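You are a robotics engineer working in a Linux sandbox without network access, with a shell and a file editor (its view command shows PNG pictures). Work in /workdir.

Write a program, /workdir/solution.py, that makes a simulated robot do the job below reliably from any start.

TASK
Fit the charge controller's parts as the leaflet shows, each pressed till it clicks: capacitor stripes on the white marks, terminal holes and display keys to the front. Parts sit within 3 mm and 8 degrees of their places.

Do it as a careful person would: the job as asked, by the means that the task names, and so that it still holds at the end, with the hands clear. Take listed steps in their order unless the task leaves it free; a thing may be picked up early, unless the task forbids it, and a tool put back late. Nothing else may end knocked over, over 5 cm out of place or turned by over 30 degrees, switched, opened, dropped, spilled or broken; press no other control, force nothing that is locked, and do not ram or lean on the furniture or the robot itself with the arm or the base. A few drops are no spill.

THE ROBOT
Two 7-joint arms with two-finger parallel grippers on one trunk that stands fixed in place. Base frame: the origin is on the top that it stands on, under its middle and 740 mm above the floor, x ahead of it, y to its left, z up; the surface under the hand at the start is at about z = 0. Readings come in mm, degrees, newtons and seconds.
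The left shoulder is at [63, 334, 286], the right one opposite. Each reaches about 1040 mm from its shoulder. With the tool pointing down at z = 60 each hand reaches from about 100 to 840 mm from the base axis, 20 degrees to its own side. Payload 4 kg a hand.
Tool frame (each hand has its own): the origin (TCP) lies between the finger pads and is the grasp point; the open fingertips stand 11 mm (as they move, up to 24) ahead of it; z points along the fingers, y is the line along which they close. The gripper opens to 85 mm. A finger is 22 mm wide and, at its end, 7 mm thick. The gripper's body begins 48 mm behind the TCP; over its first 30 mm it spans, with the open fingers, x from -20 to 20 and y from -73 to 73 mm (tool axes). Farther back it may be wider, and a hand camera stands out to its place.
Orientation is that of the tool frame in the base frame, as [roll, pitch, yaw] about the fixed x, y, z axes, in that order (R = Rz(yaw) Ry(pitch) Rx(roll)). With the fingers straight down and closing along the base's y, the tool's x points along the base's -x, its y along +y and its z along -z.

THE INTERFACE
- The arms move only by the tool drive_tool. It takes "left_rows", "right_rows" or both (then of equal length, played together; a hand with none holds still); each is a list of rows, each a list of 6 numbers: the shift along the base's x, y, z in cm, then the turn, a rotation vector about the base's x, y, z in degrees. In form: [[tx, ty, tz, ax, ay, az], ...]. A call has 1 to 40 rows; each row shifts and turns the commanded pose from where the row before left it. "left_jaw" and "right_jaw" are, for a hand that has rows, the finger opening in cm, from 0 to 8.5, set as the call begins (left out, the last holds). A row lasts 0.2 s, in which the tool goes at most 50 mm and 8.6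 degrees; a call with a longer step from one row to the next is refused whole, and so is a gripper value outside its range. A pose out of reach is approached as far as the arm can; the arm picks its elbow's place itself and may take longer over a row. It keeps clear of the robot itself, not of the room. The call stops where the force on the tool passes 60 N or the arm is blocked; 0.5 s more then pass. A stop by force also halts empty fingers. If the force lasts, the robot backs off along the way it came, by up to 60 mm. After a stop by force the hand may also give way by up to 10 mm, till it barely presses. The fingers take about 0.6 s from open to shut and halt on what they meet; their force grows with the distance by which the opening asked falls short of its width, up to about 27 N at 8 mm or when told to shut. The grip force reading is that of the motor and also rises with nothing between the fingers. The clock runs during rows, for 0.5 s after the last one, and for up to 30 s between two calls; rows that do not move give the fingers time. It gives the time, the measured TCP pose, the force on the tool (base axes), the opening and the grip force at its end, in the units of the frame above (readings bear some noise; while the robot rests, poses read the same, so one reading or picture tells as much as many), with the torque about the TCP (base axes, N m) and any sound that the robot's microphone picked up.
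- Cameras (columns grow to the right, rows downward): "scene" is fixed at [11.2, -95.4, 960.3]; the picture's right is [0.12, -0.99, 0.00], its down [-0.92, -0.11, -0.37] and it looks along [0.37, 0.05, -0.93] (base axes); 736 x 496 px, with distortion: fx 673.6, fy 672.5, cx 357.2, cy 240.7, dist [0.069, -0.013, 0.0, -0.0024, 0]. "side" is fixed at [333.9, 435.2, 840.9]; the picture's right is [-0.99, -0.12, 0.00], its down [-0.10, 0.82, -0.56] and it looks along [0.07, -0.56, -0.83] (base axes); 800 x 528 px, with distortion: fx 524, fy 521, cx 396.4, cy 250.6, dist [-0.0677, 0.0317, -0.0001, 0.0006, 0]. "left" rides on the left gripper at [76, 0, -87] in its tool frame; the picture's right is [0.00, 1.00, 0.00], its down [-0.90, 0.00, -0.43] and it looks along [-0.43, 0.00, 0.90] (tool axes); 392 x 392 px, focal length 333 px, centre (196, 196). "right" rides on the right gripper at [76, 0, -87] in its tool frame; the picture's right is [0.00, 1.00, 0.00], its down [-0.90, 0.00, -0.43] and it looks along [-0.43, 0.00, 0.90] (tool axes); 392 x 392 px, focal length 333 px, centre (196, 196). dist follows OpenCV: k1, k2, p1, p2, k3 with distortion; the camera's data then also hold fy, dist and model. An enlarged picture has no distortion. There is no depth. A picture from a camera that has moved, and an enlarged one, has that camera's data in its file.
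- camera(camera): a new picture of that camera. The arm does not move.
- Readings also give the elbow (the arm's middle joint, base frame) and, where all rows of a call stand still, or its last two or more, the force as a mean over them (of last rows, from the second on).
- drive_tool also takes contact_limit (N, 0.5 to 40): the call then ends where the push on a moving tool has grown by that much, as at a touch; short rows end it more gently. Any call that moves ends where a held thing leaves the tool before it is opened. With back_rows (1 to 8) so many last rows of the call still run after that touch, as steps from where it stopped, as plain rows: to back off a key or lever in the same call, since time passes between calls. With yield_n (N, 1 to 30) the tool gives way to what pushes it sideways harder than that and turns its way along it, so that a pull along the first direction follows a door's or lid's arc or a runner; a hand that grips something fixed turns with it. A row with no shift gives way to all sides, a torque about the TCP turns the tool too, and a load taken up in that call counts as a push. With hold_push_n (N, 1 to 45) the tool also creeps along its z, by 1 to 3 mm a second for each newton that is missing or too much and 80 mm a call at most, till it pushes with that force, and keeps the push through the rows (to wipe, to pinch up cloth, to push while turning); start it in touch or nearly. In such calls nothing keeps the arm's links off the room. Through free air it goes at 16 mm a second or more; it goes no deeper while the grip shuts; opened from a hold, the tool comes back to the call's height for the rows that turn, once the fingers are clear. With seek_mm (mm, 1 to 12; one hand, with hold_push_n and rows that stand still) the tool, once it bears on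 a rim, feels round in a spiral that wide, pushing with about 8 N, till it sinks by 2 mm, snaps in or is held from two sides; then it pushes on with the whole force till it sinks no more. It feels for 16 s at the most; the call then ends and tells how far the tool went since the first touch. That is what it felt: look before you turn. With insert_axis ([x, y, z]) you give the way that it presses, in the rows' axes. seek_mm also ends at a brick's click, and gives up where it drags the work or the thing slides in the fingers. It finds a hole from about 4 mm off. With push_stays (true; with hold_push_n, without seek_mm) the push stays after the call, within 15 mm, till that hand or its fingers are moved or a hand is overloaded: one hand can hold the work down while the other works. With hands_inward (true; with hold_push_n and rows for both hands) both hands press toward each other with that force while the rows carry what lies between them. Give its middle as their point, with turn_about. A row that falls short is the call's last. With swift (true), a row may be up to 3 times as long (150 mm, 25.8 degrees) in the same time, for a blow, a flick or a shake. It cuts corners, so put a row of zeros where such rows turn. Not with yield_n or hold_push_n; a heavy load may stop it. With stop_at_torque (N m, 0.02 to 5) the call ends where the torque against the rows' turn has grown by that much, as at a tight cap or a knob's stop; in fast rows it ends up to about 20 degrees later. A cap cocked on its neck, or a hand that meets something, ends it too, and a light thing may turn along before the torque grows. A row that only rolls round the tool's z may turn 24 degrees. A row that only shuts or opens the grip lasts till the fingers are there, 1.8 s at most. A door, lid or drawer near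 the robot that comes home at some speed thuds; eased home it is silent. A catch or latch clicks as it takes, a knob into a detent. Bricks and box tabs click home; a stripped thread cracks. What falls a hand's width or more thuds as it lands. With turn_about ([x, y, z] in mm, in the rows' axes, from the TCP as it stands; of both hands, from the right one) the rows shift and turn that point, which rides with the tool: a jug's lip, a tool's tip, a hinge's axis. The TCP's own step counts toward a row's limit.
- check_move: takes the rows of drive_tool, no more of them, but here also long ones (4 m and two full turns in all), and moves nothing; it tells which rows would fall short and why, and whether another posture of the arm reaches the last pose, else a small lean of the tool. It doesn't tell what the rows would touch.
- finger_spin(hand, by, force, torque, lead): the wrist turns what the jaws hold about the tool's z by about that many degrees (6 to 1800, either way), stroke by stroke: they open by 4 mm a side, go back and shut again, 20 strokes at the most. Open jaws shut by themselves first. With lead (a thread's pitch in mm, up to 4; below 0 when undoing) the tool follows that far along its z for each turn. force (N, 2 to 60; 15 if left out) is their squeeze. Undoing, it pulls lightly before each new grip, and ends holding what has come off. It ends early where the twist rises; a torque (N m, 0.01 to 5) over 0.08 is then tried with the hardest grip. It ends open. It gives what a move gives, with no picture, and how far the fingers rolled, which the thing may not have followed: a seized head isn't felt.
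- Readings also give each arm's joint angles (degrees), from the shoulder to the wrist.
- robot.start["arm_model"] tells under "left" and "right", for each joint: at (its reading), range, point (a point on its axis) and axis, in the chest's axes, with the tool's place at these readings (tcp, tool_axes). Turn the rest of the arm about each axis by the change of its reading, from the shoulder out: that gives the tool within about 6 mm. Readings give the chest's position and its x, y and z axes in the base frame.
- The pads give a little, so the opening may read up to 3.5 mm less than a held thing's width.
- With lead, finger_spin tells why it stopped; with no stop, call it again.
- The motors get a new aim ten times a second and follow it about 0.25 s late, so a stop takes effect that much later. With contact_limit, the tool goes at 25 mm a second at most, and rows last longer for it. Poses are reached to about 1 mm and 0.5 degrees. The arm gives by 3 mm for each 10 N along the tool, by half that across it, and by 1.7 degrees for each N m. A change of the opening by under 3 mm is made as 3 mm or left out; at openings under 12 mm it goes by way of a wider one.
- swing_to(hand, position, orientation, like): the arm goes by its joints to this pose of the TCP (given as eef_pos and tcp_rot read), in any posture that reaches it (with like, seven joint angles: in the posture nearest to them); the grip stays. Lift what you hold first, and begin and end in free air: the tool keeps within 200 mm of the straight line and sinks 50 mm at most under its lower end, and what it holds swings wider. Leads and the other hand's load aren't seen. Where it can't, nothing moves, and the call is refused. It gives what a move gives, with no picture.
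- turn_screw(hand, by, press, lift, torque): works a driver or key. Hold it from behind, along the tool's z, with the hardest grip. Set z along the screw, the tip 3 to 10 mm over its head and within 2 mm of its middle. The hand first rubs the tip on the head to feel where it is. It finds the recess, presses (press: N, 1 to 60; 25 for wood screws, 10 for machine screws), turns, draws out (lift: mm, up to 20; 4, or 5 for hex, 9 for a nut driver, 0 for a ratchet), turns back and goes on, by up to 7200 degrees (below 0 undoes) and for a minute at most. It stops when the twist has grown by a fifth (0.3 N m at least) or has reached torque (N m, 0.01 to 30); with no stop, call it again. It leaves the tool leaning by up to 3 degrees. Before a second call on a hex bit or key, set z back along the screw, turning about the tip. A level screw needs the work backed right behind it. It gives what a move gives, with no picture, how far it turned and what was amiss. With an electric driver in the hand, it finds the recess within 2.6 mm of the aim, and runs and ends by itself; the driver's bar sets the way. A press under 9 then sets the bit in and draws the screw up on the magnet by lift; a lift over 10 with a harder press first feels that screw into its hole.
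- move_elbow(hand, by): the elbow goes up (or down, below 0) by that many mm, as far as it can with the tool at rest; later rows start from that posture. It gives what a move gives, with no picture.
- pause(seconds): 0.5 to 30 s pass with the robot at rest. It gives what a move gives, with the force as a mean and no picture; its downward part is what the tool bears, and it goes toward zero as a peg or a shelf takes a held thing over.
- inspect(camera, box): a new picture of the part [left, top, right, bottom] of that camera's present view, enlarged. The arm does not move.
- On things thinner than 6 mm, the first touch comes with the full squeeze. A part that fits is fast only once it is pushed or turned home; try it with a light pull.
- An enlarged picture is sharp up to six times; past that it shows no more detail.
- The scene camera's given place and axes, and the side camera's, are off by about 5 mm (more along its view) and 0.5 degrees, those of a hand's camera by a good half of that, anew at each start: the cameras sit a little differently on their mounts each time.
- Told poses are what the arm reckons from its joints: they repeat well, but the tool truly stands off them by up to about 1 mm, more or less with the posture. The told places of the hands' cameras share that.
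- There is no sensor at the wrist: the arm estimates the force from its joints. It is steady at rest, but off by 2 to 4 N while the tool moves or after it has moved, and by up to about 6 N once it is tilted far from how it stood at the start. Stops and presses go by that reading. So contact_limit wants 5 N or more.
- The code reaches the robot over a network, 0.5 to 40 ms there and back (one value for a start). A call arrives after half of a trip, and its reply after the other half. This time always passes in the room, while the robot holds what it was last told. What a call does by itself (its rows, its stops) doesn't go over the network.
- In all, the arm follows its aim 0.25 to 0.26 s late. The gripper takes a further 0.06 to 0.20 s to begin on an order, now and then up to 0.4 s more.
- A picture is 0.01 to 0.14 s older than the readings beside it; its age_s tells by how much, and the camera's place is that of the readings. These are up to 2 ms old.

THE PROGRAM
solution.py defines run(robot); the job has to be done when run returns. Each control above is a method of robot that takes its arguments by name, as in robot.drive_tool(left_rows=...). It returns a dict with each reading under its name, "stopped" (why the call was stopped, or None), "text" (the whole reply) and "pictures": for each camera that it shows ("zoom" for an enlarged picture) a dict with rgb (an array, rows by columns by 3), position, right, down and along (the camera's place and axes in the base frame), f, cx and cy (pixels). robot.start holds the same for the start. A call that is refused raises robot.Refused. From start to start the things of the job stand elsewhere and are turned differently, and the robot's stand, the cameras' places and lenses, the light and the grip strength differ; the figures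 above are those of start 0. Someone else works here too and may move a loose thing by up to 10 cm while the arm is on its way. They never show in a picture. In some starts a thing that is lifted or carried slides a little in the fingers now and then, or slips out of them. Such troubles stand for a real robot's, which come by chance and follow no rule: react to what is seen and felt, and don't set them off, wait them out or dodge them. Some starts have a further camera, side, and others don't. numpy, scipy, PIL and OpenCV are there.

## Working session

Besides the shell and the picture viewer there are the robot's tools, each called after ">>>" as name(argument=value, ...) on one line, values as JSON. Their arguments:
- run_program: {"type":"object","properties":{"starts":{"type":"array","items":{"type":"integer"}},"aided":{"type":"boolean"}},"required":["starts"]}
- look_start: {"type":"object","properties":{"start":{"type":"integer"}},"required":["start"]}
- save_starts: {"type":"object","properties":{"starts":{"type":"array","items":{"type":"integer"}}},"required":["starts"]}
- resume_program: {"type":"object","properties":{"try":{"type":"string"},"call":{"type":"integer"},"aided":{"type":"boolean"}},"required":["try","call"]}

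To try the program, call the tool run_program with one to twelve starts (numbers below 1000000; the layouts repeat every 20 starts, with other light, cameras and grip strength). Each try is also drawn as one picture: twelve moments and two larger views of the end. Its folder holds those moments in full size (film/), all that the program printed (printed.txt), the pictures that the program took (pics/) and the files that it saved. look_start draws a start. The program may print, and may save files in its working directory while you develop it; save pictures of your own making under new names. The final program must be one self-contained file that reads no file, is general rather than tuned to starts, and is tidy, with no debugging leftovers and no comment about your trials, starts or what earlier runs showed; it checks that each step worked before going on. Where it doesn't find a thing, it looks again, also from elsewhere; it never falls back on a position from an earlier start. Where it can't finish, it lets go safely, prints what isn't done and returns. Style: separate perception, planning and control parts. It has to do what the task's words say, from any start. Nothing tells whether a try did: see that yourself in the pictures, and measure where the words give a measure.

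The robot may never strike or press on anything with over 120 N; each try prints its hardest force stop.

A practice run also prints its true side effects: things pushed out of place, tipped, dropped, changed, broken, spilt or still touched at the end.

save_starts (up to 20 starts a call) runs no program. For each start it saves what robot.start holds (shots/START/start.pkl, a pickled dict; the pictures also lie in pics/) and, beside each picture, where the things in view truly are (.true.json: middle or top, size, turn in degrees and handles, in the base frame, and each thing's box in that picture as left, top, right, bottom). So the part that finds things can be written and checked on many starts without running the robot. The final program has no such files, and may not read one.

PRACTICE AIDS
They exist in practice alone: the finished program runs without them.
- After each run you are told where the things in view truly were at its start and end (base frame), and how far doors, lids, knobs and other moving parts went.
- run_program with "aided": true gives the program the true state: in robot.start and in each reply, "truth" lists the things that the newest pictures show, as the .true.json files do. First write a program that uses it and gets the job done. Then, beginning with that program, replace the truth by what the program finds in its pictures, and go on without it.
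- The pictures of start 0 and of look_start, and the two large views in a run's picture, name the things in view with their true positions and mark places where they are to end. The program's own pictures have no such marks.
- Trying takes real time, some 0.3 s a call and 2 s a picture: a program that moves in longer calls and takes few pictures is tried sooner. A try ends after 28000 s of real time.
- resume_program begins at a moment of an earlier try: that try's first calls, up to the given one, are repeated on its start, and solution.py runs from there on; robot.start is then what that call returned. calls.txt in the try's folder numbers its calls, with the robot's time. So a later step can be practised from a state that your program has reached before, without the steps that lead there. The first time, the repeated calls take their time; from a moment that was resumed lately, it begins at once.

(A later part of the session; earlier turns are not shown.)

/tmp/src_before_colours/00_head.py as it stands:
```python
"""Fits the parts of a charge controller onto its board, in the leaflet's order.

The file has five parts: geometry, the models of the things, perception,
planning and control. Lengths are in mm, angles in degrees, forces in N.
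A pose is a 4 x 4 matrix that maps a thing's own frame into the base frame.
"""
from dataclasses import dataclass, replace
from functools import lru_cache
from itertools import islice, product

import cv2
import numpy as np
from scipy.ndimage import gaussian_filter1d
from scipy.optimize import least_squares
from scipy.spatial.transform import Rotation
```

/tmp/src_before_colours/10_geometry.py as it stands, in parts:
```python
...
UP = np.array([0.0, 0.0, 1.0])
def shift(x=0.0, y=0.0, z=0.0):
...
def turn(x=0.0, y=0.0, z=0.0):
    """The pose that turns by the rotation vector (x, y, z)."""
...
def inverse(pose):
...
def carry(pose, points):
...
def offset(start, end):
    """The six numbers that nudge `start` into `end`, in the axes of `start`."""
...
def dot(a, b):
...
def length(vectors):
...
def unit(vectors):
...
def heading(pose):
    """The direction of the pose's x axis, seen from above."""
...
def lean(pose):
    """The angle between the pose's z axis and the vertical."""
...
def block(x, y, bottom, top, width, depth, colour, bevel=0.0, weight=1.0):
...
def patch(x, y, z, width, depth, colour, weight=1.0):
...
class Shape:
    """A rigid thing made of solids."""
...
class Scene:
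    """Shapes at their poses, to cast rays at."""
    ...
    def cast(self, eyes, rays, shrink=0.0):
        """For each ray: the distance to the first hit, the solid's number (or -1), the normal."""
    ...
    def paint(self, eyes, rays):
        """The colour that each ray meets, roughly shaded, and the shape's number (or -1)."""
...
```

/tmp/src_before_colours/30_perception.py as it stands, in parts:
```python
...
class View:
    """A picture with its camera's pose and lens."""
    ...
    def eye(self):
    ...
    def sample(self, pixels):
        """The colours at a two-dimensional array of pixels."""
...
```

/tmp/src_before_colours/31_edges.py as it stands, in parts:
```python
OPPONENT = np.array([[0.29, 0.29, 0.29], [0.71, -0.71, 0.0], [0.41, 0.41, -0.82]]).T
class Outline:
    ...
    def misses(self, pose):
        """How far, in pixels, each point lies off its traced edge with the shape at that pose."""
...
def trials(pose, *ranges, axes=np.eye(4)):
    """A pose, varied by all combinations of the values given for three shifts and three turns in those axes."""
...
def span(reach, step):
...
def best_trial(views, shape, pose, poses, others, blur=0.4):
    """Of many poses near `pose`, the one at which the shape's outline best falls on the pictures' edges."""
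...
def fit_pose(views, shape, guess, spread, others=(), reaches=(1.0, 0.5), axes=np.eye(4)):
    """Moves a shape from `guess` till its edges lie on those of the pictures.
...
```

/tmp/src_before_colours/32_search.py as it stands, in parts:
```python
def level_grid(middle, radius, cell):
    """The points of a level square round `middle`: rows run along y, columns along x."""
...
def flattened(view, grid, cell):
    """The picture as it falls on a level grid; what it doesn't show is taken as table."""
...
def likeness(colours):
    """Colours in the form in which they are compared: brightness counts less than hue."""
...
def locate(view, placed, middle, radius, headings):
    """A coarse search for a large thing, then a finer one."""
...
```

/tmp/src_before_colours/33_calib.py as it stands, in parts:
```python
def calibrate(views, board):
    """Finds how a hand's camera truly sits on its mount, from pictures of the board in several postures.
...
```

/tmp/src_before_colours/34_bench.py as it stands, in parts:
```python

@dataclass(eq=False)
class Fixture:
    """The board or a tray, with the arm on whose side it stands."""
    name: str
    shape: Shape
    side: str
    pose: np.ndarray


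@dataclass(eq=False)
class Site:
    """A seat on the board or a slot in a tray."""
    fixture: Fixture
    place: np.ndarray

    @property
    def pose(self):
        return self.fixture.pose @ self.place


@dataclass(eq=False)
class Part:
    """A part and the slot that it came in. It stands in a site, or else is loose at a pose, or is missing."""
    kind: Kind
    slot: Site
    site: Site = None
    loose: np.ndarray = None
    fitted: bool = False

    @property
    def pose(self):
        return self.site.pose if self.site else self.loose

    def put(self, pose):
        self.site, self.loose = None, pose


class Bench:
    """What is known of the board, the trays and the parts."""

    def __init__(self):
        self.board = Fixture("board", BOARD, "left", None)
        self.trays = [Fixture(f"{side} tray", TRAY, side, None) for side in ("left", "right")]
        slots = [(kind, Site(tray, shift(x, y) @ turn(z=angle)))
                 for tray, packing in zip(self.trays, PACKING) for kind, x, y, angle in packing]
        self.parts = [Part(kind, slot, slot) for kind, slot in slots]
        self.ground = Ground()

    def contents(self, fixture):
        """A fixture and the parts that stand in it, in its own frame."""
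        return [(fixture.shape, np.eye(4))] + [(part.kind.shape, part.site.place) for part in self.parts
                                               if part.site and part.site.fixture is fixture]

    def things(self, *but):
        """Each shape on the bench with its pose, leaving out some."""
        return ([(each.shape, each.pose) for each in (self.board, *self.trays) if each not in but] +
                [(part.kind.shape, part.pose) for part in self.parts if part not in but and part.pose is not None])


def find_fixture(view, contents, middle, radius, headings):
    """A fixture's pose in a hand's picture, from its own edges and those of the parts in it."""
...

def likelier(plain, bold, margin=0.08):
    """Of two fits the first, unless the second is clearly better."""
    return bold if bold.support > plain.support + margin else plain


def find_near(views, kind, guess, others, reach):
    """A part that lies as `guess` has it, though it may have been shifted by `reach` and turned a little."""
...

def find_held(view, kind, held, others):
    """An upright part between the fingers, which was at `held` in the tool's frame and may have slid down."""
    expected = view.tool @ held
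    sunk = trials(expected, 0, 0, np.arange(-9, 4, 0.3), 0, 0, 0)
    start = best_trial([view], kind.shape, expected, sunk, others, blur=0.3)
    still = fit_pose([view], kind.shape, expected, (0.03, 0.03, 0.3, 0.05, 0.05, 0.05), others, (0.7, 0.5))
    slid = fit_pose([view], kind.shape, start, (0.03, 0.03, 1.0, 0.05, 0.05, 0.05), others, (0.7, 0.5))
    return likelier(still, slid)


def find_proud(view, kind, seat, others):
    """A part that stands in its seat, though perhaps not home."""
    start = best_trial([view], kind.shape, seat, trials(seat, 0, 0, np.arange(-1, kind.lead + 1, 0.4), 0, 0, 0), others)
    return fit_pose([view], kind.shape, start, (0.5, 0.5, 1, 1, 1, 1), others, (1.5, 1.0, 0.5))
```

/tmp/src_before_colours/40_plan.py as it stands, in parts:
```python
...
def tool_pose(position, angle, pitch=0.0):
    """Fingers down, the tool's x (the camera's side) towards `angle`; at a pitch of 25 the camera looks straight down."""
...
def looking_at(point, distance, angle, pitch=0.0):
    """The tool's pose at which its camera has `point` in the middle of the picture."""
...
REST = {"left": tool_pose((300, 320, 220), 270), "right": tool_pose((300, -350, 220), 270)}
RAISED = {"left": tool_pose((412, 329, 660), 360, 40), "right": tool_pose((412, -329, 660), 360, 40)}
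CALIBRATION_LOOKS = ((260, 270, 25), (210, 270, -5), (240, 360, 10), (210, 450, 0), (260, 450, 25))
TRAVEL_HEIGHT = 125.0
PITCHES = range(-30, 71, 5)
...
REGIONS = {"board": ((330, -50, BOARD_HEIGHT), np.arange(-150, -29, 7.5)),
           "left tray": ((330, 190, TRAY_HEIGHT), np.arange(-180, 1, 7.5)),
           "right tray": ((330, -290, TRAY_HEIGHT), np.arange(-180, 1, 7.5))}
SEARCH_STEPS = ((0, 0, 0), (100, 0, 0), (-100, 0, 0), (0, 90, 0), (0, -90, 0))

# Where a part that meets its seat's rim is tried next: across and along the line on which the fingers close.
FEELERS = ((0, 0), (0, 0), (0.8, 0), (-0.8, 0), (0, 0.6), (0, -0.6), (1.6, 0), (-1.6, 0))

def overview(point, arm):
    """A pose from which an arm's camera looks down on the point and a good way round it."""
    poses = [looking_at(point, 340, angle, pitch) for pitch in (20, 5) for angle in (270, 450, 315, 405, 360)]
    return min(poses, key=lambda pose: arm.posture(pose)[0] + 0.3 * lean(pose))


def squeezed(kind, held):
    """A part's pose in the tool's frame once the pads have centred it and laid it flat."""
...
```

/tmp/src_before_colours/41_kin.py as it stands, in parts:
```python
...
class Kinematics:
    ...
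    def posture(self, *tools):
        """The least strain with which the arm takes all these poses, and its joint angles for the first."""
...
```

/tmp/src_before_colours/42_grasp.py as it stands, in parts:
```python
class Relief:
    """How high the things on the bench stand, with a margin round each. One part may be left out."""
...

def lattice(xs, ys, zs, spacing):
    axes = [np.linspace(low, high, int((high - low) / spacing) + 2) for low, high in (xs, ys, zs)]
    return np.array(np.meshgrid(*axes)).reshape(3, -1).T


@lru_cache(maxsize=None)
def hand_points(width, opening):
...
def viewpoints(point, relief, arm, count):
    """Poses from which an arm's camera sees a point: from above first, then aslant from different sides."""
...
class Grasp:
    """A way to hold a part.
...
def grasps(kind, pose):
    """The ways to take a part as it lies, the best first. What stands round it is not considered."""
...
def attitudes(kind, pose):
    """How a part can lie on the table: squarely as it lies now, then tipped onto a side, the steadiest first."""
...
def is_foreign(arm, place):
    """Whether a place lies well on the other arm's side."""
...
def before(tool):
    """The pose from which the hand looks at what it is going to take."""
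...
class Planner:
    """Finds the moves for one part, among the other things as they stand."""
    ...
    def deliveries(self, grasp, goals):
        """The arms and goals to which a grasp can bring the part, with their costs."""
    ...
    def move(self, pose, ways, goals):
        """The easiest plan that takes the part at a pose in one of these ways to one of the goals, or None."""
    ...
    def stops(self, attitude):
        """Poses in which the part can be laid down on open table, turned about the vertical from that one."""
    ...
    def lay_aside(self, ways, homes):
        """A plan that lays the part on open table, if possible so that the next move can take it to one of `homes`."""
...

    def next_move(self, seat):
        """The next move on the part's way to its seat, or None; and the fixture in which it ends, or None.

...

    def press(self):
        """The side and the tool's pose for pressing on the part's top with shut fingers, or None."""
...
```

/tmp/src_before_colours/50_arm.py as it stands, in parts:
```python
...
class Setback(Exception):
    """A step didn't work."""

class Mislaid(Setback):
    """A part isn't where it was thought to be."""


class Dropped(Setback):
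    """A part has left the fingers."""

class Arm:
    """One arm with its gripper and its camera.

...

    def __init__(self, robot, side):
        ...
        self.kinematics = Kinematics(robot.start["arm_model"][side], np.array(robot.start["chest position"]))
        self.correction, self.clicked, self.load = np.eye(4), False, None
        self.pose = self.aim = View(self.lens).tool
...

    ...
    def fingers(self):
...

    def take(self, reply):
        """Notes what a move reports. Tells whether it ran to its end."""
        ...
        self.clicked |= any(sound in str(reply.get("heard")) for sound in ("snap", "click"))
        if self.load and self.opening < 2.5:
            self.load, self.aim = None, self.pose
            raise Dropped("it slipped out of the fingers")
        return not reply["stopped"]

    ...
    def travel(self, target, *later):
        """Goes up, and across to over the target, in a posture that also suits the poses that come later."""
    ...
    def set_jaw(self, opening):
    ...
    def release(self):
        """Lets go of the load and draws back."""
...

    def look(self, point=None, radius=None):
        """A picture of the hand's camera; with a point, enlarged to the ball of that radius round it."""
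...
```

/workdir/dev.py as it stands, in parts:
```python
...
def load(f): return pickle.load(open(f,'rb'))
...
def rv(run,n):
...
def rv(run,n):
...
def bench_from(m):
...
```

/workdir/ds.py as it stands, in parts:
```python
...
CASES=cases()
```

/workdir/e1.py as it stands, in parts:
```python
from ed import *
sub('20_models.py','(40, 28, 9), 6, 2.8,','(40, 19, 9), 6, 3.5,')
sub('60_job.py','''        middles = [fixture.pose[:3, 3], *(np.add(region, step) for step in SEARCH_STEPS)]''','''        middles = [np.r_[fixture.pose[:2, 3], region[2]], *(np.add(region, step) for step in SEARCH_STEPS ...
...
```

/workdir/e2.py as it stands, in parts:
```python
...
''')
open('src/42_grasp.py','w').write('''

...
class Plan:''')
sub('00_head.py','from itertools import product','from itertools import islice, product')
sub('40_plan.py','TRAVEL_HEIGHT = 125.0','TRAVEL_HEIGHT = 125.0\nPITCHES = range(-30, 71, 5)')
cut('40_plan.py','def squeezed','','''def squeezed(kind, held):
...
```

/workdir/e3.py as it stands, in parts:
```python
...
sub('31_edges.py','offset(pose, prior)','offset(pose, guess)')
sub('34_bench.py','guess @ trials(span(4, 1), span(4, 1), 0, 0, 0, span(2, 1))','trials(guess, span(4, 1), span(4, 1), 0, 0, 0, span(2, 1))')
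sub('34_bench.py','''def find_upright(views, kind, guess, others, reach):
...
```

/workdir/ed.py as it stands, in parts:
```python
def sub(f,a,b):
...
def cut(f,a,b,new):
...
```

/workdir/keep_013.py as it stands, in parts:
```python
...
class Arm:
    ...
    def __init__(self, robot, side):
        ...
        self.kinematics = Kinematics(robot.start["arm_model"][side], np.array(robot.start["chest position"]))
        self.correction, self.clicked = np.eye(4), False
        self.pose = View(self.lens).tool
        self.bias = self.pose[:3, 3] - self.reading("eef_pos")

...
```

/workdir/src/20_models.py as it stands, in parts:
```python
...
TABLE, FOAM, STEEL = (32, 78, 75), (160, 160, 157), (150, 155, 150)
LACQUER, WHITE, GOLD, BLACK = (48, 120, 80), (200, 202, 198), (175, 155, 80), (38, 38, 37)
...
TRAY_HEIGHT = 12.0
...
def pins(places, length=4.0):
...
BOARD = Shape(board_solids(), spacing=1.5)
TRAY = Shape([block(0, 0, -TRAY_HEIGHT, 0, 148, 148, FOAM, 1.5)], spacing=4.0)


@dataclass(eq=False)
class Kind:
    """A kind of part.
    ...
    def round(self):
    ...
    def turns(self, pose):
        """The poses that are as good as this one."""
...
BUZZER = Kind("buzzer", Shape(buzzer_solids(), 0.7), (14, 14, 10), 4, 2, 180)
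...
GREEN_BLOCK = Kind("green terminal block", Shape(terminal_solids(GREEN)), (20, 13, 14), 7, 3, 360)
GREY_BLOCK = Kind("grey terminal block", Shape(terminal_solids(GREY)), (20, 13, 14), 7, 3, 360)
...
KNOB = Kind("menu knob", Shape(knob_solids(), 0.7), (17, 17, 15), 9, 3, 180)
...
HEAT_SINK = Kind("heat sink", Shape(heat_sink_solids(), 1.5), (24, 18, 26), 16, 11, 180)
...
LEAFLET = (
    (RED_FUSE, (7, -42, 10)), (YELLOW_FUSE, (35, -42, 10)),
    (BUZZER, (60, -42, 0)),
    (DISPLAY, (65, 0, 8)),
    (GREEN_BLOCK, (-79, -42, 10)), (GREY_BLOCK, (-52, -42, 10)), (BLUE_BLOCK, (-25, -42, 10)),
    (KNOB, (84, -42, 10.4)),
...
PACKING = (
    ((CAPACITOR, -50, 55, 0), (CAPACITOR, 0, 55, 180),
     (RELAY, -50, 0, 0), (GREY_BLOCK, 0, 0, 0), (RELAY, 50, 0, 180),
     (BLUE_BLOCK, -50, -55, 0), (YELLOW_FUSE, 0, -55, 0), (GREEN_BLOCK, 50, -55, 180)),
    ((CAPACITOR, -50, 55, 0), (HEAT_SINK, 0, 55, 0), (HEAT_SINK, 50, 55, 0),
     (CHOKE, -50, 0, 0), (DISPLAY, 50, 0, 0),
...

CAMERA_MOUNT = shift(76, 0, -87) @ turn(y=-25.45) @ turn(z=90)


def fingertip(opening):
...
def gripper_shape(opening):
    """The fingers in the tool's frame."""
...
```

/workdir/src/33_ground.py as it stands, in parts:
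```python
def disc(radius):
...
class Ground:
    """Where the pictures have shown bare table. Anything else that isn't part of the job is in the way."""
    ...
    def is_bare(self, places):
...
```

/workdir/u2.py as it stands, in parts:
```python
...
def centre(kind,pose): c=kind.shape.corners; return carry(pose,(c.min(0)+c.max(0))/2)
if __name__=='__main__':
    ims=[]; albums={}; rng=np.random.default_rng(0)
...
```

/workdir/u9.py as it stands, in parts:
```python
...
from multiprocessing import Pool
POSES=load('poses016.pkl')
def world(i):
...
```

View /tmp/a.png

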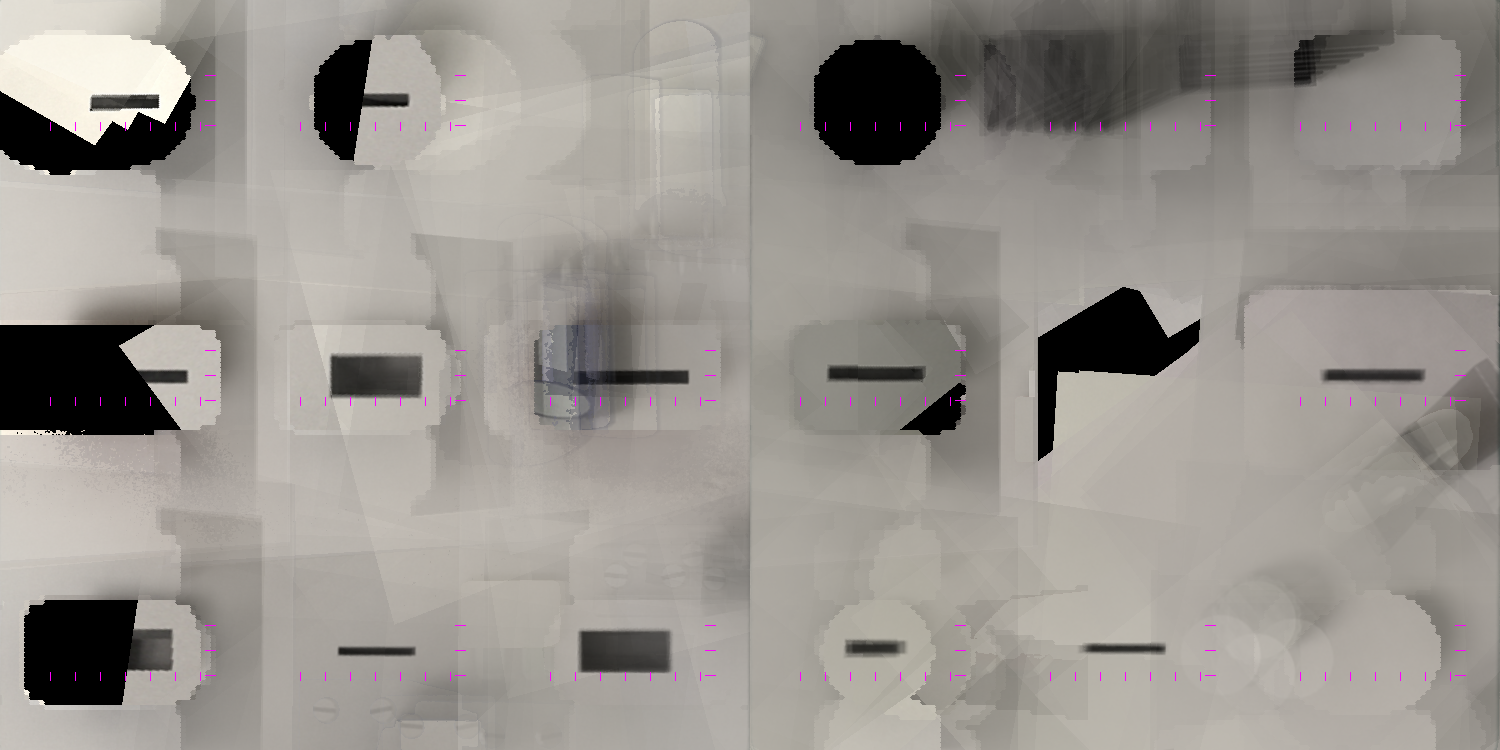

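```bash
cd /workdir && cat > src/33_loose.py <<'EOF'


def affinity(colours, others):
    """How alike colours are, from 0 to 1. Light and shade count little."""
    first, second = ((each + 10) @ OPPONENT for each in (colours, others))
    hue = first[..., 1:] / first[..., :1] - second[..., 1:] / second[..., :1]
    return 1 / (1 + 36 * dot(hue, hue) + 1.4 * np.log(first[..., 0] / second[..., 0]) ** 2)


def grain(colours):
    """A picture's edges as vectors of twice their angle, so that light on dark counts as dark on light."""
    smooth = likeness(colours)
    right, down = (cv2.Sobel(smooth, -1, *order, scale=1 / 8) for order in ((1, 0), (0, 1)))
    power = dot(right, right) + dot(down, down) + 4.0
    return np.dstack([dot(right, right) - dot(down, down), 2 * dot(right, down)]) / power[..., None]


def facing(point, eye):
    """The frame at a point whose z axis goes to the eye."""
    sight = unit(eye - point)
    return shift(*point) @ turn(*unit(np.cross(UP, sight)) * np.degrees(np.arccos(sight[2])))


class Album:
    """How a kind of part looks from all sides: its edges, and where it shows each of its colours."""

    EYE, BACKDROP, CHANCE = 200 * UP, (255, 0, 255), 0.2

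    def __init__(self, kind):
        self.kind, corners = kind, kind.shape.corners
        self.middle = (corners.min(axis=0) + corners.max(axis=0)) / 2
        self.radius = length(corners - self.middle).max()
        self.cell = max(1.0, self.radius / 16)
        self.half = int(self.radius / self.cell) + 3
        self.palette = np.unique(kind.shape.colours, axis=0)
        pictures, poses = [], []
        for tilt in np.arange(0, 181, 22.5):
            for roll in np.linspace(0, 360, max(4 * round(4 * np.sin(np.radians(tilt))), 1), endpoint=False):
                pose = turn(x=tilt) @ turn(z=roll)
                layers = self.portrait(pose)
                for angle in range(0, 360, 10):
                    warp = cv2.getRotationMatrix2D((2 * self.half,) * 2, -angle, 1.0) / 2
                    picture = cv2.warpAffine(layers, warp, (2 * self.half + 1,) * 2, flags=cv2.INTER_NEAREST)
                    picture[..., :2] = picture[..., :2] @ turn(z=2 * angle)[:2, :2].T
                    pictures.append(picture)
                    poses.append(turn(z=angle) @ pose)
        self.pictures, self.poses = np.array(pictures), np.array(poses)
        self.colour = self.palette[self.pictures[..., 2:].sum(axis=(0, 1, 2)).argmax()]
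        self.dues = 0.3 * (self.pictures[..., :2] ** 2).sum(axis=(1, 2, 3))

    def plane(self, margin):
        return level_grid(np.zeros(3), (self.half + margin + 0.1) * self.cell, self.cell / 2)

    def portrait(self, pose):
        """The part's edges and the patches of its colours, seen from above when it is turned to that pose."""
        plane, scene = self.plane(0), Scene([(self.kind.shape, pose @ shift(*-self.middle))])
        _, number, normal = scene.cast(self.EYE, unit(plane - self.EYE).reshape(-1, 3))
        paints = np.where(number[:, None] < 0, self.BACKDROP, scene.colours[number]).reshape(plane.shape)
        shading = (0.9 + normal @ (0.1, 0.15, 0.1)).reshape(*plane.shape[:2], 1)
        patches = [(paints == paint).all(axis=2) for paint in self.palette]
        return cv2.GaussianBlur(np.dstack([grain(paints * shading), *patches]).astype(np.float32), (0, 0), 1.0)

    def match(self, view, frame, known, reach):
        """How well a view agrees with each picture, at each shift of up to `reach` cells in a frame's plane."""
        plane = carry(frame, self.plane(reach))
        colours = flattened(view, plane, self.cell / 2)
        behind = known.paint(view.eye, unit(plane - view.eye).reshape(-1, 3))[0].reshape(plane.shape)
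        usual = np.maximum(affinity(colours, behind), self.CHANCE)
        odds = [0.15 * np.tanh(np.log(affinity(colours, paint) / usual)) for paint in self.palette]
        layers = cv2.GaussianBlur(np.dstack([grain(colours), *odds]).astype(np.float32), (0, 0), 1.5)[::2, ::2]
        windows = np.lib.stride_tricks.sliding_window_view(layers, self.pictures.shape[1:])
        scores = self.pictures.reshape(len(self.poses), -1) @ windows.reshape((2 * reach + 1) ** 2, -1).T
        return (scores - self.dues[:, None]).reshape(-1, 2 * reach + 1, 2 * reach + 1)

    def spot(self, view, ray, known, reach):
        """The best agreement near a line of sight, and where the part's middle would then be."""
        distance = min(known.cast(view.eye, ray[None])[0][0], view.eye[2] / -ray[2])
        frame = facing(view.eye + ray * (distance - 10), view.eye)
        scores = self.match(view, frame, known, reach).max(axis=0)
        row, column = np.array(np.unravel_index(scores.argmax(), scores.shape)) - reach
        return scores.max(), carry(frame, (column * self.cell, row * self.cell, 0))

    def guesses(self, views, point, known, count=3):
        """The poses near a point, in different attitudes, that agree best with all the views together."""
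        reach, steps = int(16 / self.cell), lattice((-6, 6), (-6, 6), (-14, 16), 1.2 * self.cell)
        frames = [facing(point, view.eye) for view in views]
        poses, total = frames[0] @ self.poses, 0.0
        for view, frame in zip(views, frames):
            own, seen = (Rotation.from_matrix(each[:, :3, :3]).as_quat() for each in (self.poses, inverse(frame) @ poses))
            column, row = np.clip(np.round(steps @ frame[:3, :2] / self.cell).astype(int) + reach, 0, 2 * reach).T
            total += self.match(view, frame, known, reach)[np.abs(seen @ own.T).argmax(axis=1)][:, row, column]
        chosen, axes = [], [2] if self.kind.round else [0, 1, 2]
        for index in np.argsort(-total.max(axis=1))[:400]:
            pose = shift(*steps[total[index].argmax()]) @ poses[index] @ shift(*-self.middle)
            if all(np.abs(np.diag(inverse(pose) @ other)[axes]).min() < 0.87 for other in chosen):
                chosen.append(pose)
        return chosen[:count]


def sightings(view, album, bench, fingers, near):
    """The places where a hand's picture may show a part that isn't accounted for, the likeliest first."""
    known = Scene([fingers, *bench.things()])
    pixels = np.dstack(np.meshgrid(*(np.arange(0, size, 2.0) for size in view.size)))
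    rays, colours = view.rays(pixels), view.sample(pixels)
    behind, things = (np.array(rows) for rows in zip(*(known.paint(view.eye, row) for row in rays)))
    places = view.eye - rays * (view.eye[2] / rays[..., 2:])
    familiar = (things > 0) | bench.ground.is_bare(places)
    colours *= np.median(behind[familiar].sum(axis=1) / (colours[familiar].sum(axis=1) + 1))
    hue = affinity(colours, 0.9 * album.colour)
    odd_colours = np.maximum(hue - np.maximum(affinity(colours, behind), album.CHANCE), 0)
    odd_edges = np.maximum(length(grain(colours)) - cv2.dilate(length(grain(behind)), disc(1)), 0)
    hidden = cv2.dilate((things == 0).astype(np.uint8), disc(6))
    evidence = (odd_colours + hue * odd_edges) * np.where(familiar, 1, 0.2) * (1 - hidden)
    blur = album.radius / 8 * view.focal[0] / view.eye[2]
    evidence = cv2.GaussianBlur(evidence, (0, 0), blur) / (1 + (length(places - near) / 120) ** 2)
    peaks = np.argwhere((evidence == cv2.dilate(evidence, disc(3 * blur))) & (evidence > 0.003))
    peaks = sorted(map(tuple, peaks), key=lambda peak: -evidence[peak])[:12]
    spots = [(evidence[peak], *album.spot(view, rays[peak], known, 8)) for peak in peaks]
    return [point for _, _, point in sorted(spots, key=lambda spot: -spot[0] * max(spot[1], 10))]


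def resemblance(views, shape, pose, others):
    """How well a shape at that pose agrees with the pictures, in its pattern of light and dark and in its colours."""
    corners, scene, results = carry(pose, shape.corners), Scene([(shape, pose), *others]), []
    middle = corners.mean(axis=0)
    for view in views:
        plane = carry(facing(middle, view.eye), level_grid(np.zeros(3), length(corners - middle).max(), 0.5))
        painted, things = scene.paint(view.eye, unit(plane - view.eye).reshape(-1, 3))
        own = cv2.erode((things == 0).reshape(plane.shape[:2]).astype(np.uint8), disc(1)) > 0
        pictures = painted.reshape(plane.shape), flattened(view, plane, 0.5)
        if own.sum() > 50:
            model, seen = (tones - tones.mean(axis=0) for tones in (likeness(each)[own] for each in pictures))
            power = (dot(model, model).mean() + 9) * (dot(seen, seen).mean() + 9)
            results.append((dot(model, seen).mean() / np.sqrt(power), affinity(*pictures)[own].mean()))
    return np.mean(results or [(0, 0)], axis=0)


def find_loose(views, album, point, others):
    """The pose of a part that lies near a point in any attitude, or None. The first view is the one from above."""
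    kind, known, middle = album.kind, Scene(others), shift(z=album.kind.size[2] / 2)

    def best(guesses):
        fits = [fit_pose(views, kind.shape, guess, (3, 3, 3, 8, 8, 8), others, (2.5, 1.5, 1.0, 0.5)) for guess in guesses]
        return max(fits, key=lambda fit: fit.support + 0.5 * resemblance(views, kind.shape, fit.pose, others)[0])

    def turned(pose, turns):
        return [pose @ middle @ each @ inverse(middle) for each in turns]

    for reach in (14, 4):
        _, point = album.spot(views[0], unit(point - views[0].eye), known, reach)
    fit = best(album.guesses(views, point, known))
    if fit.support < 0.7:
        fit = best(turned(fit.pose, [turn(*axis) for axis in np.r_[[(0, 0, 0)], np.eye(3), -np.eye(3)] * 10]))
    rolls = np.arange(0, kind.period, 30 if kind.round else 180)
    fit = best(turned(fit.pose, [turn(x=flip) @ turn(z=roll) for flip in (0, 180) for roll in rolls]))
    pattern, colouring = resemblance(views, kind.shape, fit.pose, others)
    note("loose", kind.middle(fit.pose), lean(fit.pose), heading(fit.pose), fit.support, fit.extent, pattern, colouring)
    return fit.pose if fit.support > 0.4 and pattern > 0.1 and colouring > 0.2 else None
EOF
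python3 - <<'EOF'
from ed import *
# lattice moves to the geometry
s=open('src/42_grasp.py').read(); i=s.index('def lattice'); j=s.index('@lru_cache'); lat=s[i:j]; open('src/42_grasp.py','w').write(s[:i]+s[j:])
sub('10_geometry.py','@dataclass\nclass Solid:',lat+'@dataclass\nclass Solid:')
sub('20_models.py','TRAY = Shape([block(0, 0, -TRAY_HEIGHT, 0, 148, 148, FOAM, 1.5)], spacing=4.0)\n','')
sub('20_models.py','\n\nCAMERA_MOUNT =','''

def tray_shape(packing):
    """A foam tray with a slot for each part's pins."""
    solids = [block(0, 0, -TRAY_HEIGHT, 0, 148, 148, FOAM, 1.5, 0.4)]
    for kind, x, y, _ in packing:
        feet = kind.shape.corners[kind.shape.corners[:, 2] < -1]
        if len(feet):
            solids.append(patch(x, y, 0, *np.ptp(feet[:, :2], axis=0) * (1, 1.1) + (1.2, 0.6), BLACK))
    return Shape(solids, spacing=1.5)


CAMERA_MOUNT =''')
sub('34_bench.py','''[Fixture(f"{side} tray", TRAY, side, None) for side in ("left", "right")]''','''[Fixture(f"{side} tray", tray_shape(packing), side, None)
                      for side, packing in zip(("left", "right"), PACKING)]''')
EOF
cat > u11.py <<'EOF'
from u2 import *
from multiprocessing import Pool
POSES=load('poses016.pkl'); N=[]
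def note(*a): N[:]=a
import dev; dev.note=note
def bench_at(i,v):
    b=bench_from(v.meta)
    for j in range(i):
        if CASES[j]['run']==CASES[i]['run'] and POSES[j] is not None: b.parts[CASES[j]['part']].put(POSES[j])
    return b
def one(i):
    d=CASES[i]; kind=d['kind']
    if not d['close']: return None
    v=rv(d['run'],d['over'][0]); b=bench_at(i,v); c=centre(kind,POSES[i]); A=Album(kind)
    S=sightings(v,A,b,(gripper_shape(v.meta['opening']),v.tool),d['at'])
    ok=[length(np.cross(p-c,unit(c-v.eye)))<13 for p in S]; r=ok.index(True) if any(ok) else -1
    views=[rv(d['run'],n) for n in d['close']]; p=find_loose(views,A,S[r] if r>=0 else c,b.things())
    f=lambda:'%2.0f %4.0f %2.0f %2.0f'%(N[4]*100,N[5],N[6]*100,N[7]*100)
    e='NONE' if p is None else min(length(carry(p,kind.shape.corners)-carry(q,kind.shape.corners)).max() for q in (kind.turns(POSES[i]) if kind is not KNOB else replace(kind,period=5).turns(POSES[i])))
    out=f"{i} {kind.name[:6]} r{r} {e if p is None else round(e,1)} {f()}"
    # false trials: the same kind beside the true part; a like kind on it
    b.parts[d['part']].put(POSES[i]); rng=np.random.default_rng(i); a=rng.uniform(0,7)
    k2=[GREY_BLOCK,KNOB,BUZZER,HEAT_SINK,GREEN_BLOCK,kind][i%6]
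    find_loose(views,Album(k2),c+(25*np.cos(a),25*np.sin(a),0),b.things())
    return out+f' | {k2.name[:5]} {f()}'
if __name__=='__main__':
    cv2.setNumThreads(1)
    ids=list(map(int,sys.argv[1:])) or range(96)
    with Pool(2) as P: R=[r for r in P.map(one,ids,1) if r]
    for k,r in enumerate(R): print(f'{r:55}',end='\n' if k%3==2 else '')
EOF
export OMP_NUM_THREADS=1 OPENBLAS_NUM_THREADS=1; (time python3 u11.py) > /tmp/u11.txt 2>&1 &
sleep 45; cat /tmp/u11.txt
```

```text
(no output)
```

```bash
cd /workdir && python3 - <<'EOF'
from ed import *
cut('34_bench.py','@dataclass(eq=False)\nclass Part:','class Bench:','''@dataclass(eq=False)
class Part:
    """A part, the slot that it came in and its seat. It stands in a site, is loose at a pose, or is to be sought."""
    kind: Kind
    slot: Site
    seat: Site
    site: Site = None
    loose: np.ndarray = None
    last: np.ndarray = None
    clicked: bool = False
    misses: tuple = ()

    @property
    def pose(self):
        return self.site.pose if self.site else self.loose

    @property
    def seated(self):
        return self.site is not None and self.site.fixture is self.seat.fixture

    @property
    def fitted(self):
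        return self.seated and self.clicked

    def lose(self, last):
        self.site, self.loose, self.last = None, None, last

    def settle(self, pose):
        """Notes where it was seen: in its seat, in its slot, or loose."""
        self.site, self.loose = None, pose
        for home, period in ((self.seat, self.kind.period), (self.slot, 180)):
            for angle in range(0, 360, period):
                site = Site(home.fixture, home.place @ turn(z=angle))
                x, y, z, *_, roll = offset(site.pose, pose)
                plain = self.kind.round and self.kind.period < 360
                if np.hypot(x, y) < 2 and z < self.kind.lead - 1.2 and lean(pose) < 8 and (plain or abs(roll) < 8):
                    self.site = site
        self.clicked &= self.seated and pose[2, 3] < self.seat.pose[2, 3] + 1.5


''')
cut('34_bench.py','        slots = [(kind','        self.ground = Ground()','''        slots = [(kind, Site(tray, shift(x, y) @ turn(z=angle)))
                 for tray, packing in zip(self.trays, PACKING) for kind, x, y, angle in packing]
        self.parts = []
        for kind, place in LEAFLET:
            _, slot = slots.pop([packed for packed, _ in slots].index(kind))
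            self.parts.append(Part(kind, slot, Site(self.board, shift(*place)), slot))
''')
cut('34_bench.py','def find_held','def find_proud','''def find_held(view, kind, held, others):
    """An upright part between the fingers. It was at `held` in the tool's frame, but may have slid or turned since."""
    shape, expected = kind.shape, view.tool @ held
    axes = turn(z=heading(view.tool @ turn(z=90)) + 90)
    roll = 30.0 * (kind.round and kind.period == 360)

    def fit(start, *spread):
        return fit_pose([view], shape, start, spread, others, (0.7, 0.5), axes)

    def seek(start, *ranges):
        return best_trial([view], shape, start, trials(start, *ranges, axes=axes), others, blur=0.3)

    still = fit(expected, 0.03, 0.03, 0.3, 0.05, 0.05, 0.05)
    sunk = seek(expected, 0, 0, np.arange(-9, 4, 0.3), 0, 0, span(roll, 3))
    slid = fit(sunk, 0.03, 0.03, 1.0, 0.05, 0.05, 0.05 + roll / 10)
    tipped = seek(slid.pose, span(3, 0.5), 0, span(2, 0.5), 0, span(12, 2), 0)
    askew = fit(tipped, 1.0, 0.1, 1.0, 0.3, 3.0, 0.05 + roll / 10)
    note("held", still.support, slid.support, askew.support, offset(expected, askew.pose))
    return likelier(likelier(still, slid), askew, 0.12)


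''')
cut('50_arm.py','class Mislaid','class Arm:','')
sub('50_arm.py','self.correction, self.clicked, self.load = np.eye(4), False, None','self.correction, self.clicked = np.eye(4), False\n        self.load, self.held, self.width = None, np.eye(4), 0.0')
sub('50_arm.py','''        if self.load and self.opening < 2.5:
            self.load, self.aim = None, self.pose
            raise Dropped("it slipped out of the fingers")''','''        if self.load and self.opening < 0.4 * self.width:
            self.load.lose(self.pose[:3, 3] * (1, 1, 0))
            self.load, self.aim = None, self.pose
            raise Setback("it slipped out of the fingers")''')
sub('50_arm.py','''    def look(self, point=None''','''    def peer(self, tool, *zoom):
        """Takes a picture from a pose, with empty fingers well apart."""
        self.travel(tool)
        if not self.load and self.opening < 80:
            self.set_jaw(85)
        return self.look(*zoom)

    def look(self, point=None''')
sub('40_plan.py','''# Where a part that meets''','''# Where a part is sought that isn't near its last known place.
HUNTING_GROUNDS = [np.array([x, y, 0.0]) for x in (330, 190, 500) for y in (-50, 210, -310)]

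# Where a part that meets''')
sub('40_plan.py','''def overview(point, arm):
    """A pose from which an arm's camera looks down on the point and a good way round it."""
    poses = [looking_at(point, 340, angle, pitch) for pitch in (20, 5) for angle in (270, 450, 315, 405, 360)]
    return min(poses, key=lambda pose: arm.posture(pose)[0] + 0.3 * lean(pose))''','''def side_of(place):
    return "left" if place[1] > -60 else "right"


def overview(point, arm, angles=(270, 315, 360, 405, 450)):
    """A pose from which an arm's camera looks down on the point and a good way round it."""
    poses = [looking_at(point, 340, angle, pitch) for pitch in (20, 5) for angle in angles]
    return min(poses, key=lambda pose: arm.posture(pose)[0] + 0.3 * lean(pose))''')
EOF
cat > src/60_job.py <<'EOF'


class Job:
    """The steps of the work, each checked before the next."""

    STEPS = 16

    def __init__(self, robot):
        self.robot, self.bench = robot, Bench()
        self.arms = {side: Arm(robot, side) for side in REST}
        self.reach = {side: arm.kinematics for side, arm in self.arms.items()}

    def use(self, side, place=(0, 0, 0)):
        """The arm of that side, once the other is out of its way to that place."""
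        arm = self.arms[side]
        other, = (each for each in self.arms.values() if each is not arm)
        aside = (RAISED if is_foreign(arm.kinematics, place) else REST)[other.side]
        if length(offset(other.pose, aside)[:3]) > 10:
            other.travel(aside)
        return arm

    def around(self, arm, *but):
        return self.bench.things(*but) + [arm.fingers()]

    # Looking

    def survey(self):
        """Finds the board and the trays, and how the hands' cameras sit."""
        bench, board = self.bench, self.bench.board
        view = View(self.robot.start["pictures"]["scene"])
        bench.ground.note(view)
        for fixture in (board, *bench.trays):
            middle, headings = REGIONS[fixture.name]
            _, fixture.pose = locate(view, bench.contents(fixture), middle, 200, headings)
        self.sight(self.use(board.side), board, REGIONS[board.name][1])
        for tray in bench.trays:
            arm, views = self.use(tray.side), []
            for look in CALIBRATION_LOOKS:
                views.append(arm.peer(looking_at(board.pose[:3, 3], *look), board.pose[:3, 3], 125))
                bench.ground.note(views[-1])
            arm.correction, board.pose, support = calibrate(views, board.pose)
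            note("cal", arm.side, offset(np.eye(4), arm.correction), board.pose[:3, 3], heading(board.pose), support)
            self.sight(arm, tray, REGIONS[tray.name][1])

    def sight(self, arm, fixture, headings=None):
        """Looks for a fixture where it was last seen, and failing that from other places."""
        region = REGIONS[fixture.name][0]
        headings = heading(fixture.pose) + span(37.5, 7.5) if headings is None else headings
        middles = [np.r_[fixture.pose[:2, 3], region[2]], *(np.add(region, step) for step in SEARCH_STEPS)]
        for middle in middles:
            for _ in range(2):
                view = arm.peer(overview(middle, arm.kinematics))
                self.bench.ground.note(view)
                fit = find_fixture(view, self.bench.contents(fixture), middle, 130, headings)
                note("fixture", fixture.name, offset(fixture.pose, fit.pose), fit.support)
                centred = length((fit.pose[:3, 3] - middle)[:2]) < 35
                if centred and fit.support > 0.33:
                    fixture.pose = fit.pose
                    return
                if centred or fit.support < 0.25:
                    break
                middle = np.r_[fit.pose[:2, 3], region[2]]
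        raise Setback(f"the {fixture.name} is not to be seen")

    def sight_close(self, arm, fixture):
        """Refines a fixture's pose from just over it. Tells whether it is still there."""
        fit = find_again(arm.look(), fixture, self.around(arm, fixture))
        note("close", fixture.name, offset(fixture.pose, fit.pose), fit.support)
        if fit.support > 0.45:
            fixture.pose = fit.pose
        return fit.support > 0.45

    def sight_load(self, arm):
        """Finds where the part now sits between the fingers."""
        kind = arm.load.kind
        note("CUR", arm.held)
        view = arm.look(kind.middle(arm.pose @ arm.held), 30)
        fit = find_held(view, kind, arm.held, self.around(arm))
        note("hand", offset(view.tool @ arm.held, fit.pose), fit.support)
        if fit.support < 0.3:
            raise Setback("it has turned in the fingers")
        arm.held = inverse(view.tool) @ fit.pose

    def examine(self, part, album, point):
        """Looks at a point from several sides, and notes the part's pose if it lies there."""
        arm = self.use(side_of(point))
        tools = viewpoints(point, Relief(self.bench), arm.kinematics, 4)
        if len(tools) > 1:
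            pose = find_loose([arm.peer(tool, point, 48) for tool in tools], album, point, self.bench.things())
            if pose is not None:
                part.settle(pose)

    def hunt(self, part):
        """Seeks a part, round its last known place and then all over the bench."""
        for fixture in sorted((self.bench.board, *self.bench.trays), key=lambda each: each.side == side_of(part.last)):
            self.sight(self.use(fixture.side), fixture)
        album, tried = Album(part.kind), []
        for middle, angles, count in hunting_order(part.last):
            arm = self.use(side_of(middle))
            tool = overview(middle, arm.kinematics, angles)
            if arm.kinematics.posture(tool)[1] is None:
                continue
            view = arm.peer(tool)
            self.bench.ground.note(view)
            points = sightings(view, album, self.bench, arm.fingers(), part.last)
            note("sightings", *points[:count])
            for point in points[:count]:
                if all(length((point - other)[:2]) > 10 for other in tried):
                    tried.append(point)
                    self.examine(part, album, point)
                    if part.pose is not None:
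                        return
        raise Lost("it is nowhere to be seen")

    def review(self):
        """Looks at each fitted part again. One that isn't seen home in its seat is to be sought."""
        board = self.bench.board
        arm = self.use(board.side)
        arm.peer(looking_at(board.pose[:3, 3], *REVIEW_LOOK))
        if not self.sight_close(arm, board):
            self.sight(arm, board)
            arm.peer(looking_at(board.pose[:3, 3], *REVIEW_LOOK))
        for part in self.bench.parts:
            middle = part.kind.middle(part.pose)
            fit = find_proud(arm.look(middle, 35), part.kind, part.pose, self.around(arm, part))
            note("review", part.kind.name, offset(part.pose, fit.pose), fit.support)
            if fit.support < 0.35 or length(offset(part.pose, fit.pose)[:3]) > 2.5:
                part.lose(middle)

    # Handling

    def pick(self, arm, part, plan):
        """Takes a part up, and notes how it sits between the fingers."""
        kind, grasp, expected = part.kind, plan.grasp, part.pose
        tool = expected @ grasp.tool
        arm.travel(before(tool), tool)
        arm.move(before(tool), jaw=plan.opening)
        part.lose(kind.middle(expected))
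        views = [arm.look(kind.middle(expected), 35)]
        fit = find_near(views, kind, expected, self.around(arm), 6)
        note("above", offset(expected, fit.pose), fit.support)
        if fit.support < 0.4 or length(offset(expected, fit.pose)[:3]) > 5:
            raise Setback("it is not in its place")
        tool = fit.pose @ grasp.tool
        part.misses += (grasp.held,)
        if not (arm.move(shift(z=35) @ tool, contact_limit=15) and arm.move(tool, step=5, contact_limit=8)):
            raise Setback("the fingers met something")
        views.append(arm.look(kind.middle(fit.pose), 28))
        near = find_near(views[1:], kind, fit.pose, self.around(arm), 1.6)
        pose = find_near(views, kind, fit.pose, self.around(arm), 0).pose
        note("at", offset(fit.pose, pose), near.support)
        if near.support < 0.33:
            raise Setback("it is not between the fingers")
        arm.set_jaw(0)
        if abs(arm.opening - grasp.width) > 3:
            arm.set_jaw(plan.opening)
            raise Setback("the fingers did not get hold of it")
        part.misses, part.clicked = part.misses[:-1], False
        arm.load, arm.held, arm.width = part, squeezed(kind, inverse(views[-1].tool) @ pose), grasp.width
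        arm.move(shift(z=kind.lead + 4) @ arm.aim, step=4, rest=0)

    def enter(self, arm, site):
        """Feels the held part into a seat or a slot."""
        kind = arm.load.kind
        entered = min(kind.lead - 1.2, 4.5)
        arm.travel(*[site.pose @ inverse(arm.held)] * 2)
        arm.clicked = False
        for attempt, (across, along, force) in enumerate(FEELERS):
            arm.move(shift(z=kind.lead + 10) @ site.pose @ inverse(arm.held), step=5 if attempt else 40)
            if not self.sight_close(arm, site.fixture):
                self.sight(arm, site.fixture)
                arm.travel(*[site.pose @ inverse(arm.held)] * 2)
                continue
            self.sight_load(arm)
            tool = site.pose @ inverse(arm.held)
            tool = shift(*np.cross(tool[:3, 1], UP) * across + tool[:3, 1] * along) @ tool
            arm.move(shift(z=kind.lead + 2.5) @ tool, step=5)
            arm.move(shift(z=-3) @ tool, step=2, rest=0, contact_limit=6)
            note("touch", offset(site.pose, arm.pose @ arm.held))
            for push in sorted({10, force, 15 if kind.stiff else 10}):
                if arm.height_over(site) > entered and not arm.clicked:
                    arm.push(push)
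                    note("rim", arm.height_over(site))
            if arm.height_over(site) <= entered or arm.clicked:
                return
        raise Setback("it does not go in")

    def insert(self, arm, site):
        """Sets the held part in a site. In its seat it is pressed, as far as the grip bears it, till it clicks."""
        part = arm.load
        self.enter(arm, site)
        part.site = site
        for force in (15, 19, 23, 26) if part.seated else (8,):
            if not arm.clicked and arm.height_over(site) > -1.5:
                arm.push(force)
                note("push", force, arm.height_over(site), arm.clicked)
        part.clicked = arm.clicked and part.seated
        arm.release()

    def lay(self, arm, goal):
        """Lays the held part down on the table. It may roll or tip, so it is to be sought there."""
        part, tool = arm.load, goal @ inverse(arm.held)
        arm.travel(tool, tool)
        if arm.move(shift(z=15) @ tool, contact_limit=15):
            arm.move(shift(z=-4) @ tool, step=2, rest=0, contact_limit=5)
        note("laid", (arm.pose @ arm.held)[2, 3] - goal[2, 3])
        part.lose(part.kind.middle(goal))
        arm.release()

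    def press(self, part):
        """Presses on the top of a part that stands in its seat, till it clicks."""
        kind, seat = part.kind, part.site
        plan = Planner(self.bench, part, self.reach).press()
        if plan is None:
            raise Setback("there is no room to press on it")
        arm, tool = self.use(plan[0]), plan[1]
        arm.travel(before(tool), tool)
        arm.move(before(tool), jaw=0)
        fit = find_proud(arm.look(kind.middle(seat.pose), 35), kind, seat.pose, self.around(arm, part))
        note("seated", offset(seat.pose, fit.pose), fit.support)
        if fit.support < 0.4:
            part.lose(kind.middle(seat.pose))
            raise Setback("it does not stand in its seat")
        arm.clicked = False
        arm.move(shift(z=kind.lead + 4) @ tool)
        arm.move(shift(z=-3) @ tool, step=2, rest=0, contact_limit=6)
        for force in (15, 22, 29, 36):
            if not arm.clicked:
                arm.push(force)
                note("push", force, arm.pose[2, 3] - tool[2, 3], arm.clicked)
        part.clicked = arm.clicked
        arm.move(shift(z=25) @ arm.aim, step=10)

    def empty_hands(self):
        for arm in self.arms.values():
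            if arm.load:
                self.lay(arm, Planner(self.bench, arm.load, self.reach).riddance(arm.side, arm.held, arm.width))

    # The order of the work

    def advance(self, part):
        """Takes the next step towards fitting a part."""
        self.empty_hands()
        if part.pose is None:
            return self.hunt(part)
        if part.seated:
            return self.press(part)
        plan, fixture = Planner(self.bench, part, self.reach).next_move()
        if plan is None:
            raise Lost("there is no way to take it up")
        arm = self.use(plan.side, part.pose[:3, 3])
        note("plan", fixture and fixture.name, arm.side, 180 - lean(part.pose @ plan.grasp.tool), 180 - lean(plan.goal @ inverse(plan.grasp.held)), plan.grasp.width, plan.opening, plan.goal[:3, 3])
        self.pick(arm, part, plan)
        if fixture:
            self.insert(arm, Site(fixture, inverse(fixture.pose) @ plan.goal))
        else:
            self.lay(arm, plan.goal)

    def fit(self, part):
        note("=====", part.kind.name)
        for _ in range(self.STEPS):
            try:
                self.advance(part)
            except Setback as setback:
                note("TROUBLE", setback)
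                print(f"{part.kind.name}: {setback}")
            if part.fitted:
                return
        raise Lost("it could not be fitted")

    def work(self):
        self.survey()
        for _ in range(3):
            for part in self.bench.parts:
                if not part.fitted:
                    self.fit(part)
            self.review()
            if all(part.fitted for part in self.bench.parts):
                return

    def withdraw(self):
        """Lets go of anything held and takes both hands clear."""
        with suppress(Setback):
            self.empty_hands()
        for arm in self.arms.values():
            with suppress(Setback):
                arm.travel(REST[arm.side])


def run(robot):
    job = Job(robot)
    try:
        job.work()
    except (Setback, Lost) as trouble:
        print(f"Stopped: {trouble}.")
    job.withdraw()
    left = [part.kind.name for part in job.bench.parts if not part.fitted]
    print(f"Not fitted: {', '.join(left)}." if left else "All parts are fitted.")
EOF
python3 - <<'EOF'
from ed import *
sub('00_head.py','from dataclasses','from contextlib import suppress\nfrom dataclasses')
sub('50_arm.py','''class Arm:''','''class Lost(Exception):
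    """A part can't be fitted."""


class Arm:''')
sub('50_arm.py','''    def take(self, reply):''','''    def height_over(self, site):
        """How far the load stands over a site."""
        return (self.pose @ self.held)[2, 3] - site.pose[2, 3]

    def take(self, reply):''')
sub('34_bench.py','def likelier','''def find_again(view, fixture, others):
    """A fixture's pose in a picture from just over it, if it has hardly moved."""
    near = trials(fixture.pose, span(3, 0.6), span(3, 0.6), 0, 0, 0, 0)
    start = best_trial([view], fixture.shape, fixture.pose, near, others)
    return fit_pose([view], fixture.shape, start, (1, 1, 1, 0.03, 0.03, 0.1), others, (1.5, 0.7, 0.5))


def likelier''')
cut('40_plan.py','# Where a part is sought that','def side_of','''# Where a part that meets a rim is tried next, across and along the line on which the fingers close, and how firmly.
FEELERS = ((0, 0, 10), (0, 0, 15), (0.8, 0, 10), (-0.8, 0, 10), (0, 0.6, 10), (0, -0.6, 10),
           (0, 0, 23), (1.6, 0, 10), (-1.6, 0, 10), (2.4, 0, 10), (-2.4, 0, 10))


def hunting_order(last):
    """Where to look for a lost part, at which headings of the hand, and how many sightings to follow up there."""
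    places = sorted((np.array([x, y, 0.0]) for x in (190, 340, 500) for y in (210, -50, -310)),
                    key=lambda place: length(place - last))
    for middles, count in (([last], 3), (places, 2), ([last], 12), (places, 5)):
        for middle, angles in product(middles, ((270, 315), (405, 450))):
            yield middle, angles, count


''')
sub('40_plan.py','TRAVEL_HEIGHT = 125.0','REVIEW_LOOK = (240, 270, 0)\nTRAVEL_HEIGHT = 125.0')
cut('42_grasp.py','    def next_move','    def press','''    def next_move(self):
        """The next move on the part's way to its seat, or None; and the fixture in which it ends, or None.

        A part that lies badly goes by way of its slot, or is first laid down elsewhere.
        """
        pose, seat, slot = self.part.pose, self.part.seat, self.part.slot
        seats, slots = self.kind.turns(seat.pose), [slot.pose, slot.pose @ turn(z=180)]
        ways = [way for way in grasps(self.kind, pose)
                if all(length(offset(way.held, miss) / (2, 2, 2, 12, 12, 12)) > 1 for miss in self.part.misses)]
        routes = (([way for way in ways if way.firm], seats, seat.fixture),
                  ([way for way in ways if way.true and not self.part.site], slots, slot.fixture),
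                  ([way for way in ways if way.true], seats, seat.fixture))
        for choice, goals, fixture in routes:
            plan = self.move(pose, choice, goals)
            if plan:
                return plan, fixture
        return self.lay_aside(ways, seats + slots), None

    def riddance(self, side, held, width):
        """A pose on open table in which an arm can lay down the part that it holds so."""
        grasp = Grasp(inverse(held), held, width, width, False, False, 0.0)
        flat, *tipped = attitudes(self.kind, tool_pose((0, 0, 0), 0, 20) @ held)
        for attitude in (*tipped, flat):
            options = [option for option in self.deliveries(grasp, self.stops(attitude)) if option[0] == side]
            _, goal, cost = min(options, key=lambda option: option[2], default=(side, None, np.inf))
            if cost < np.inf:
                return goal
        return self.part.slot.pose

''')
EOF
sleep 300; cat /tmp/u11.txt
```

```text
(no output)
```

```bash
cd /workdir && sed -n 1,25p t9.py; sleep 200; cat /tmp/u11.txt
```

```text
exec(open('dev.py').read())
import time
def bench_of(i):
    t=json.load(open(f'shots/{i}/pics/000_scene.true.json'))['things']
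    for c in('side','left','right'):
        try: t+= json.load(open(f'shots/{i}/pics/000_{c}.true.json'))['things']
        except Exception: pass
    b=Bench(); b.board.pose=shift(336.5,-58,30)@turn(z=-90); d={x['name']:x for x in t}
    g=d['grey terminal block']; b.trays[0].pose=shift(*g['centre'][:2],12)@turn(z=g['yaw'])
    g=d['red fuse']; b.trays[1].pose=shift(*g['centre'][:2],12)@turn(z=g['yaw'])@shift(y=55)
    s=load(f'shots/{i}/start.pkl')
    return b,{side:Kinematics(s['arm_model'][side],np.array(s['chest position'])) for side in REST}
```

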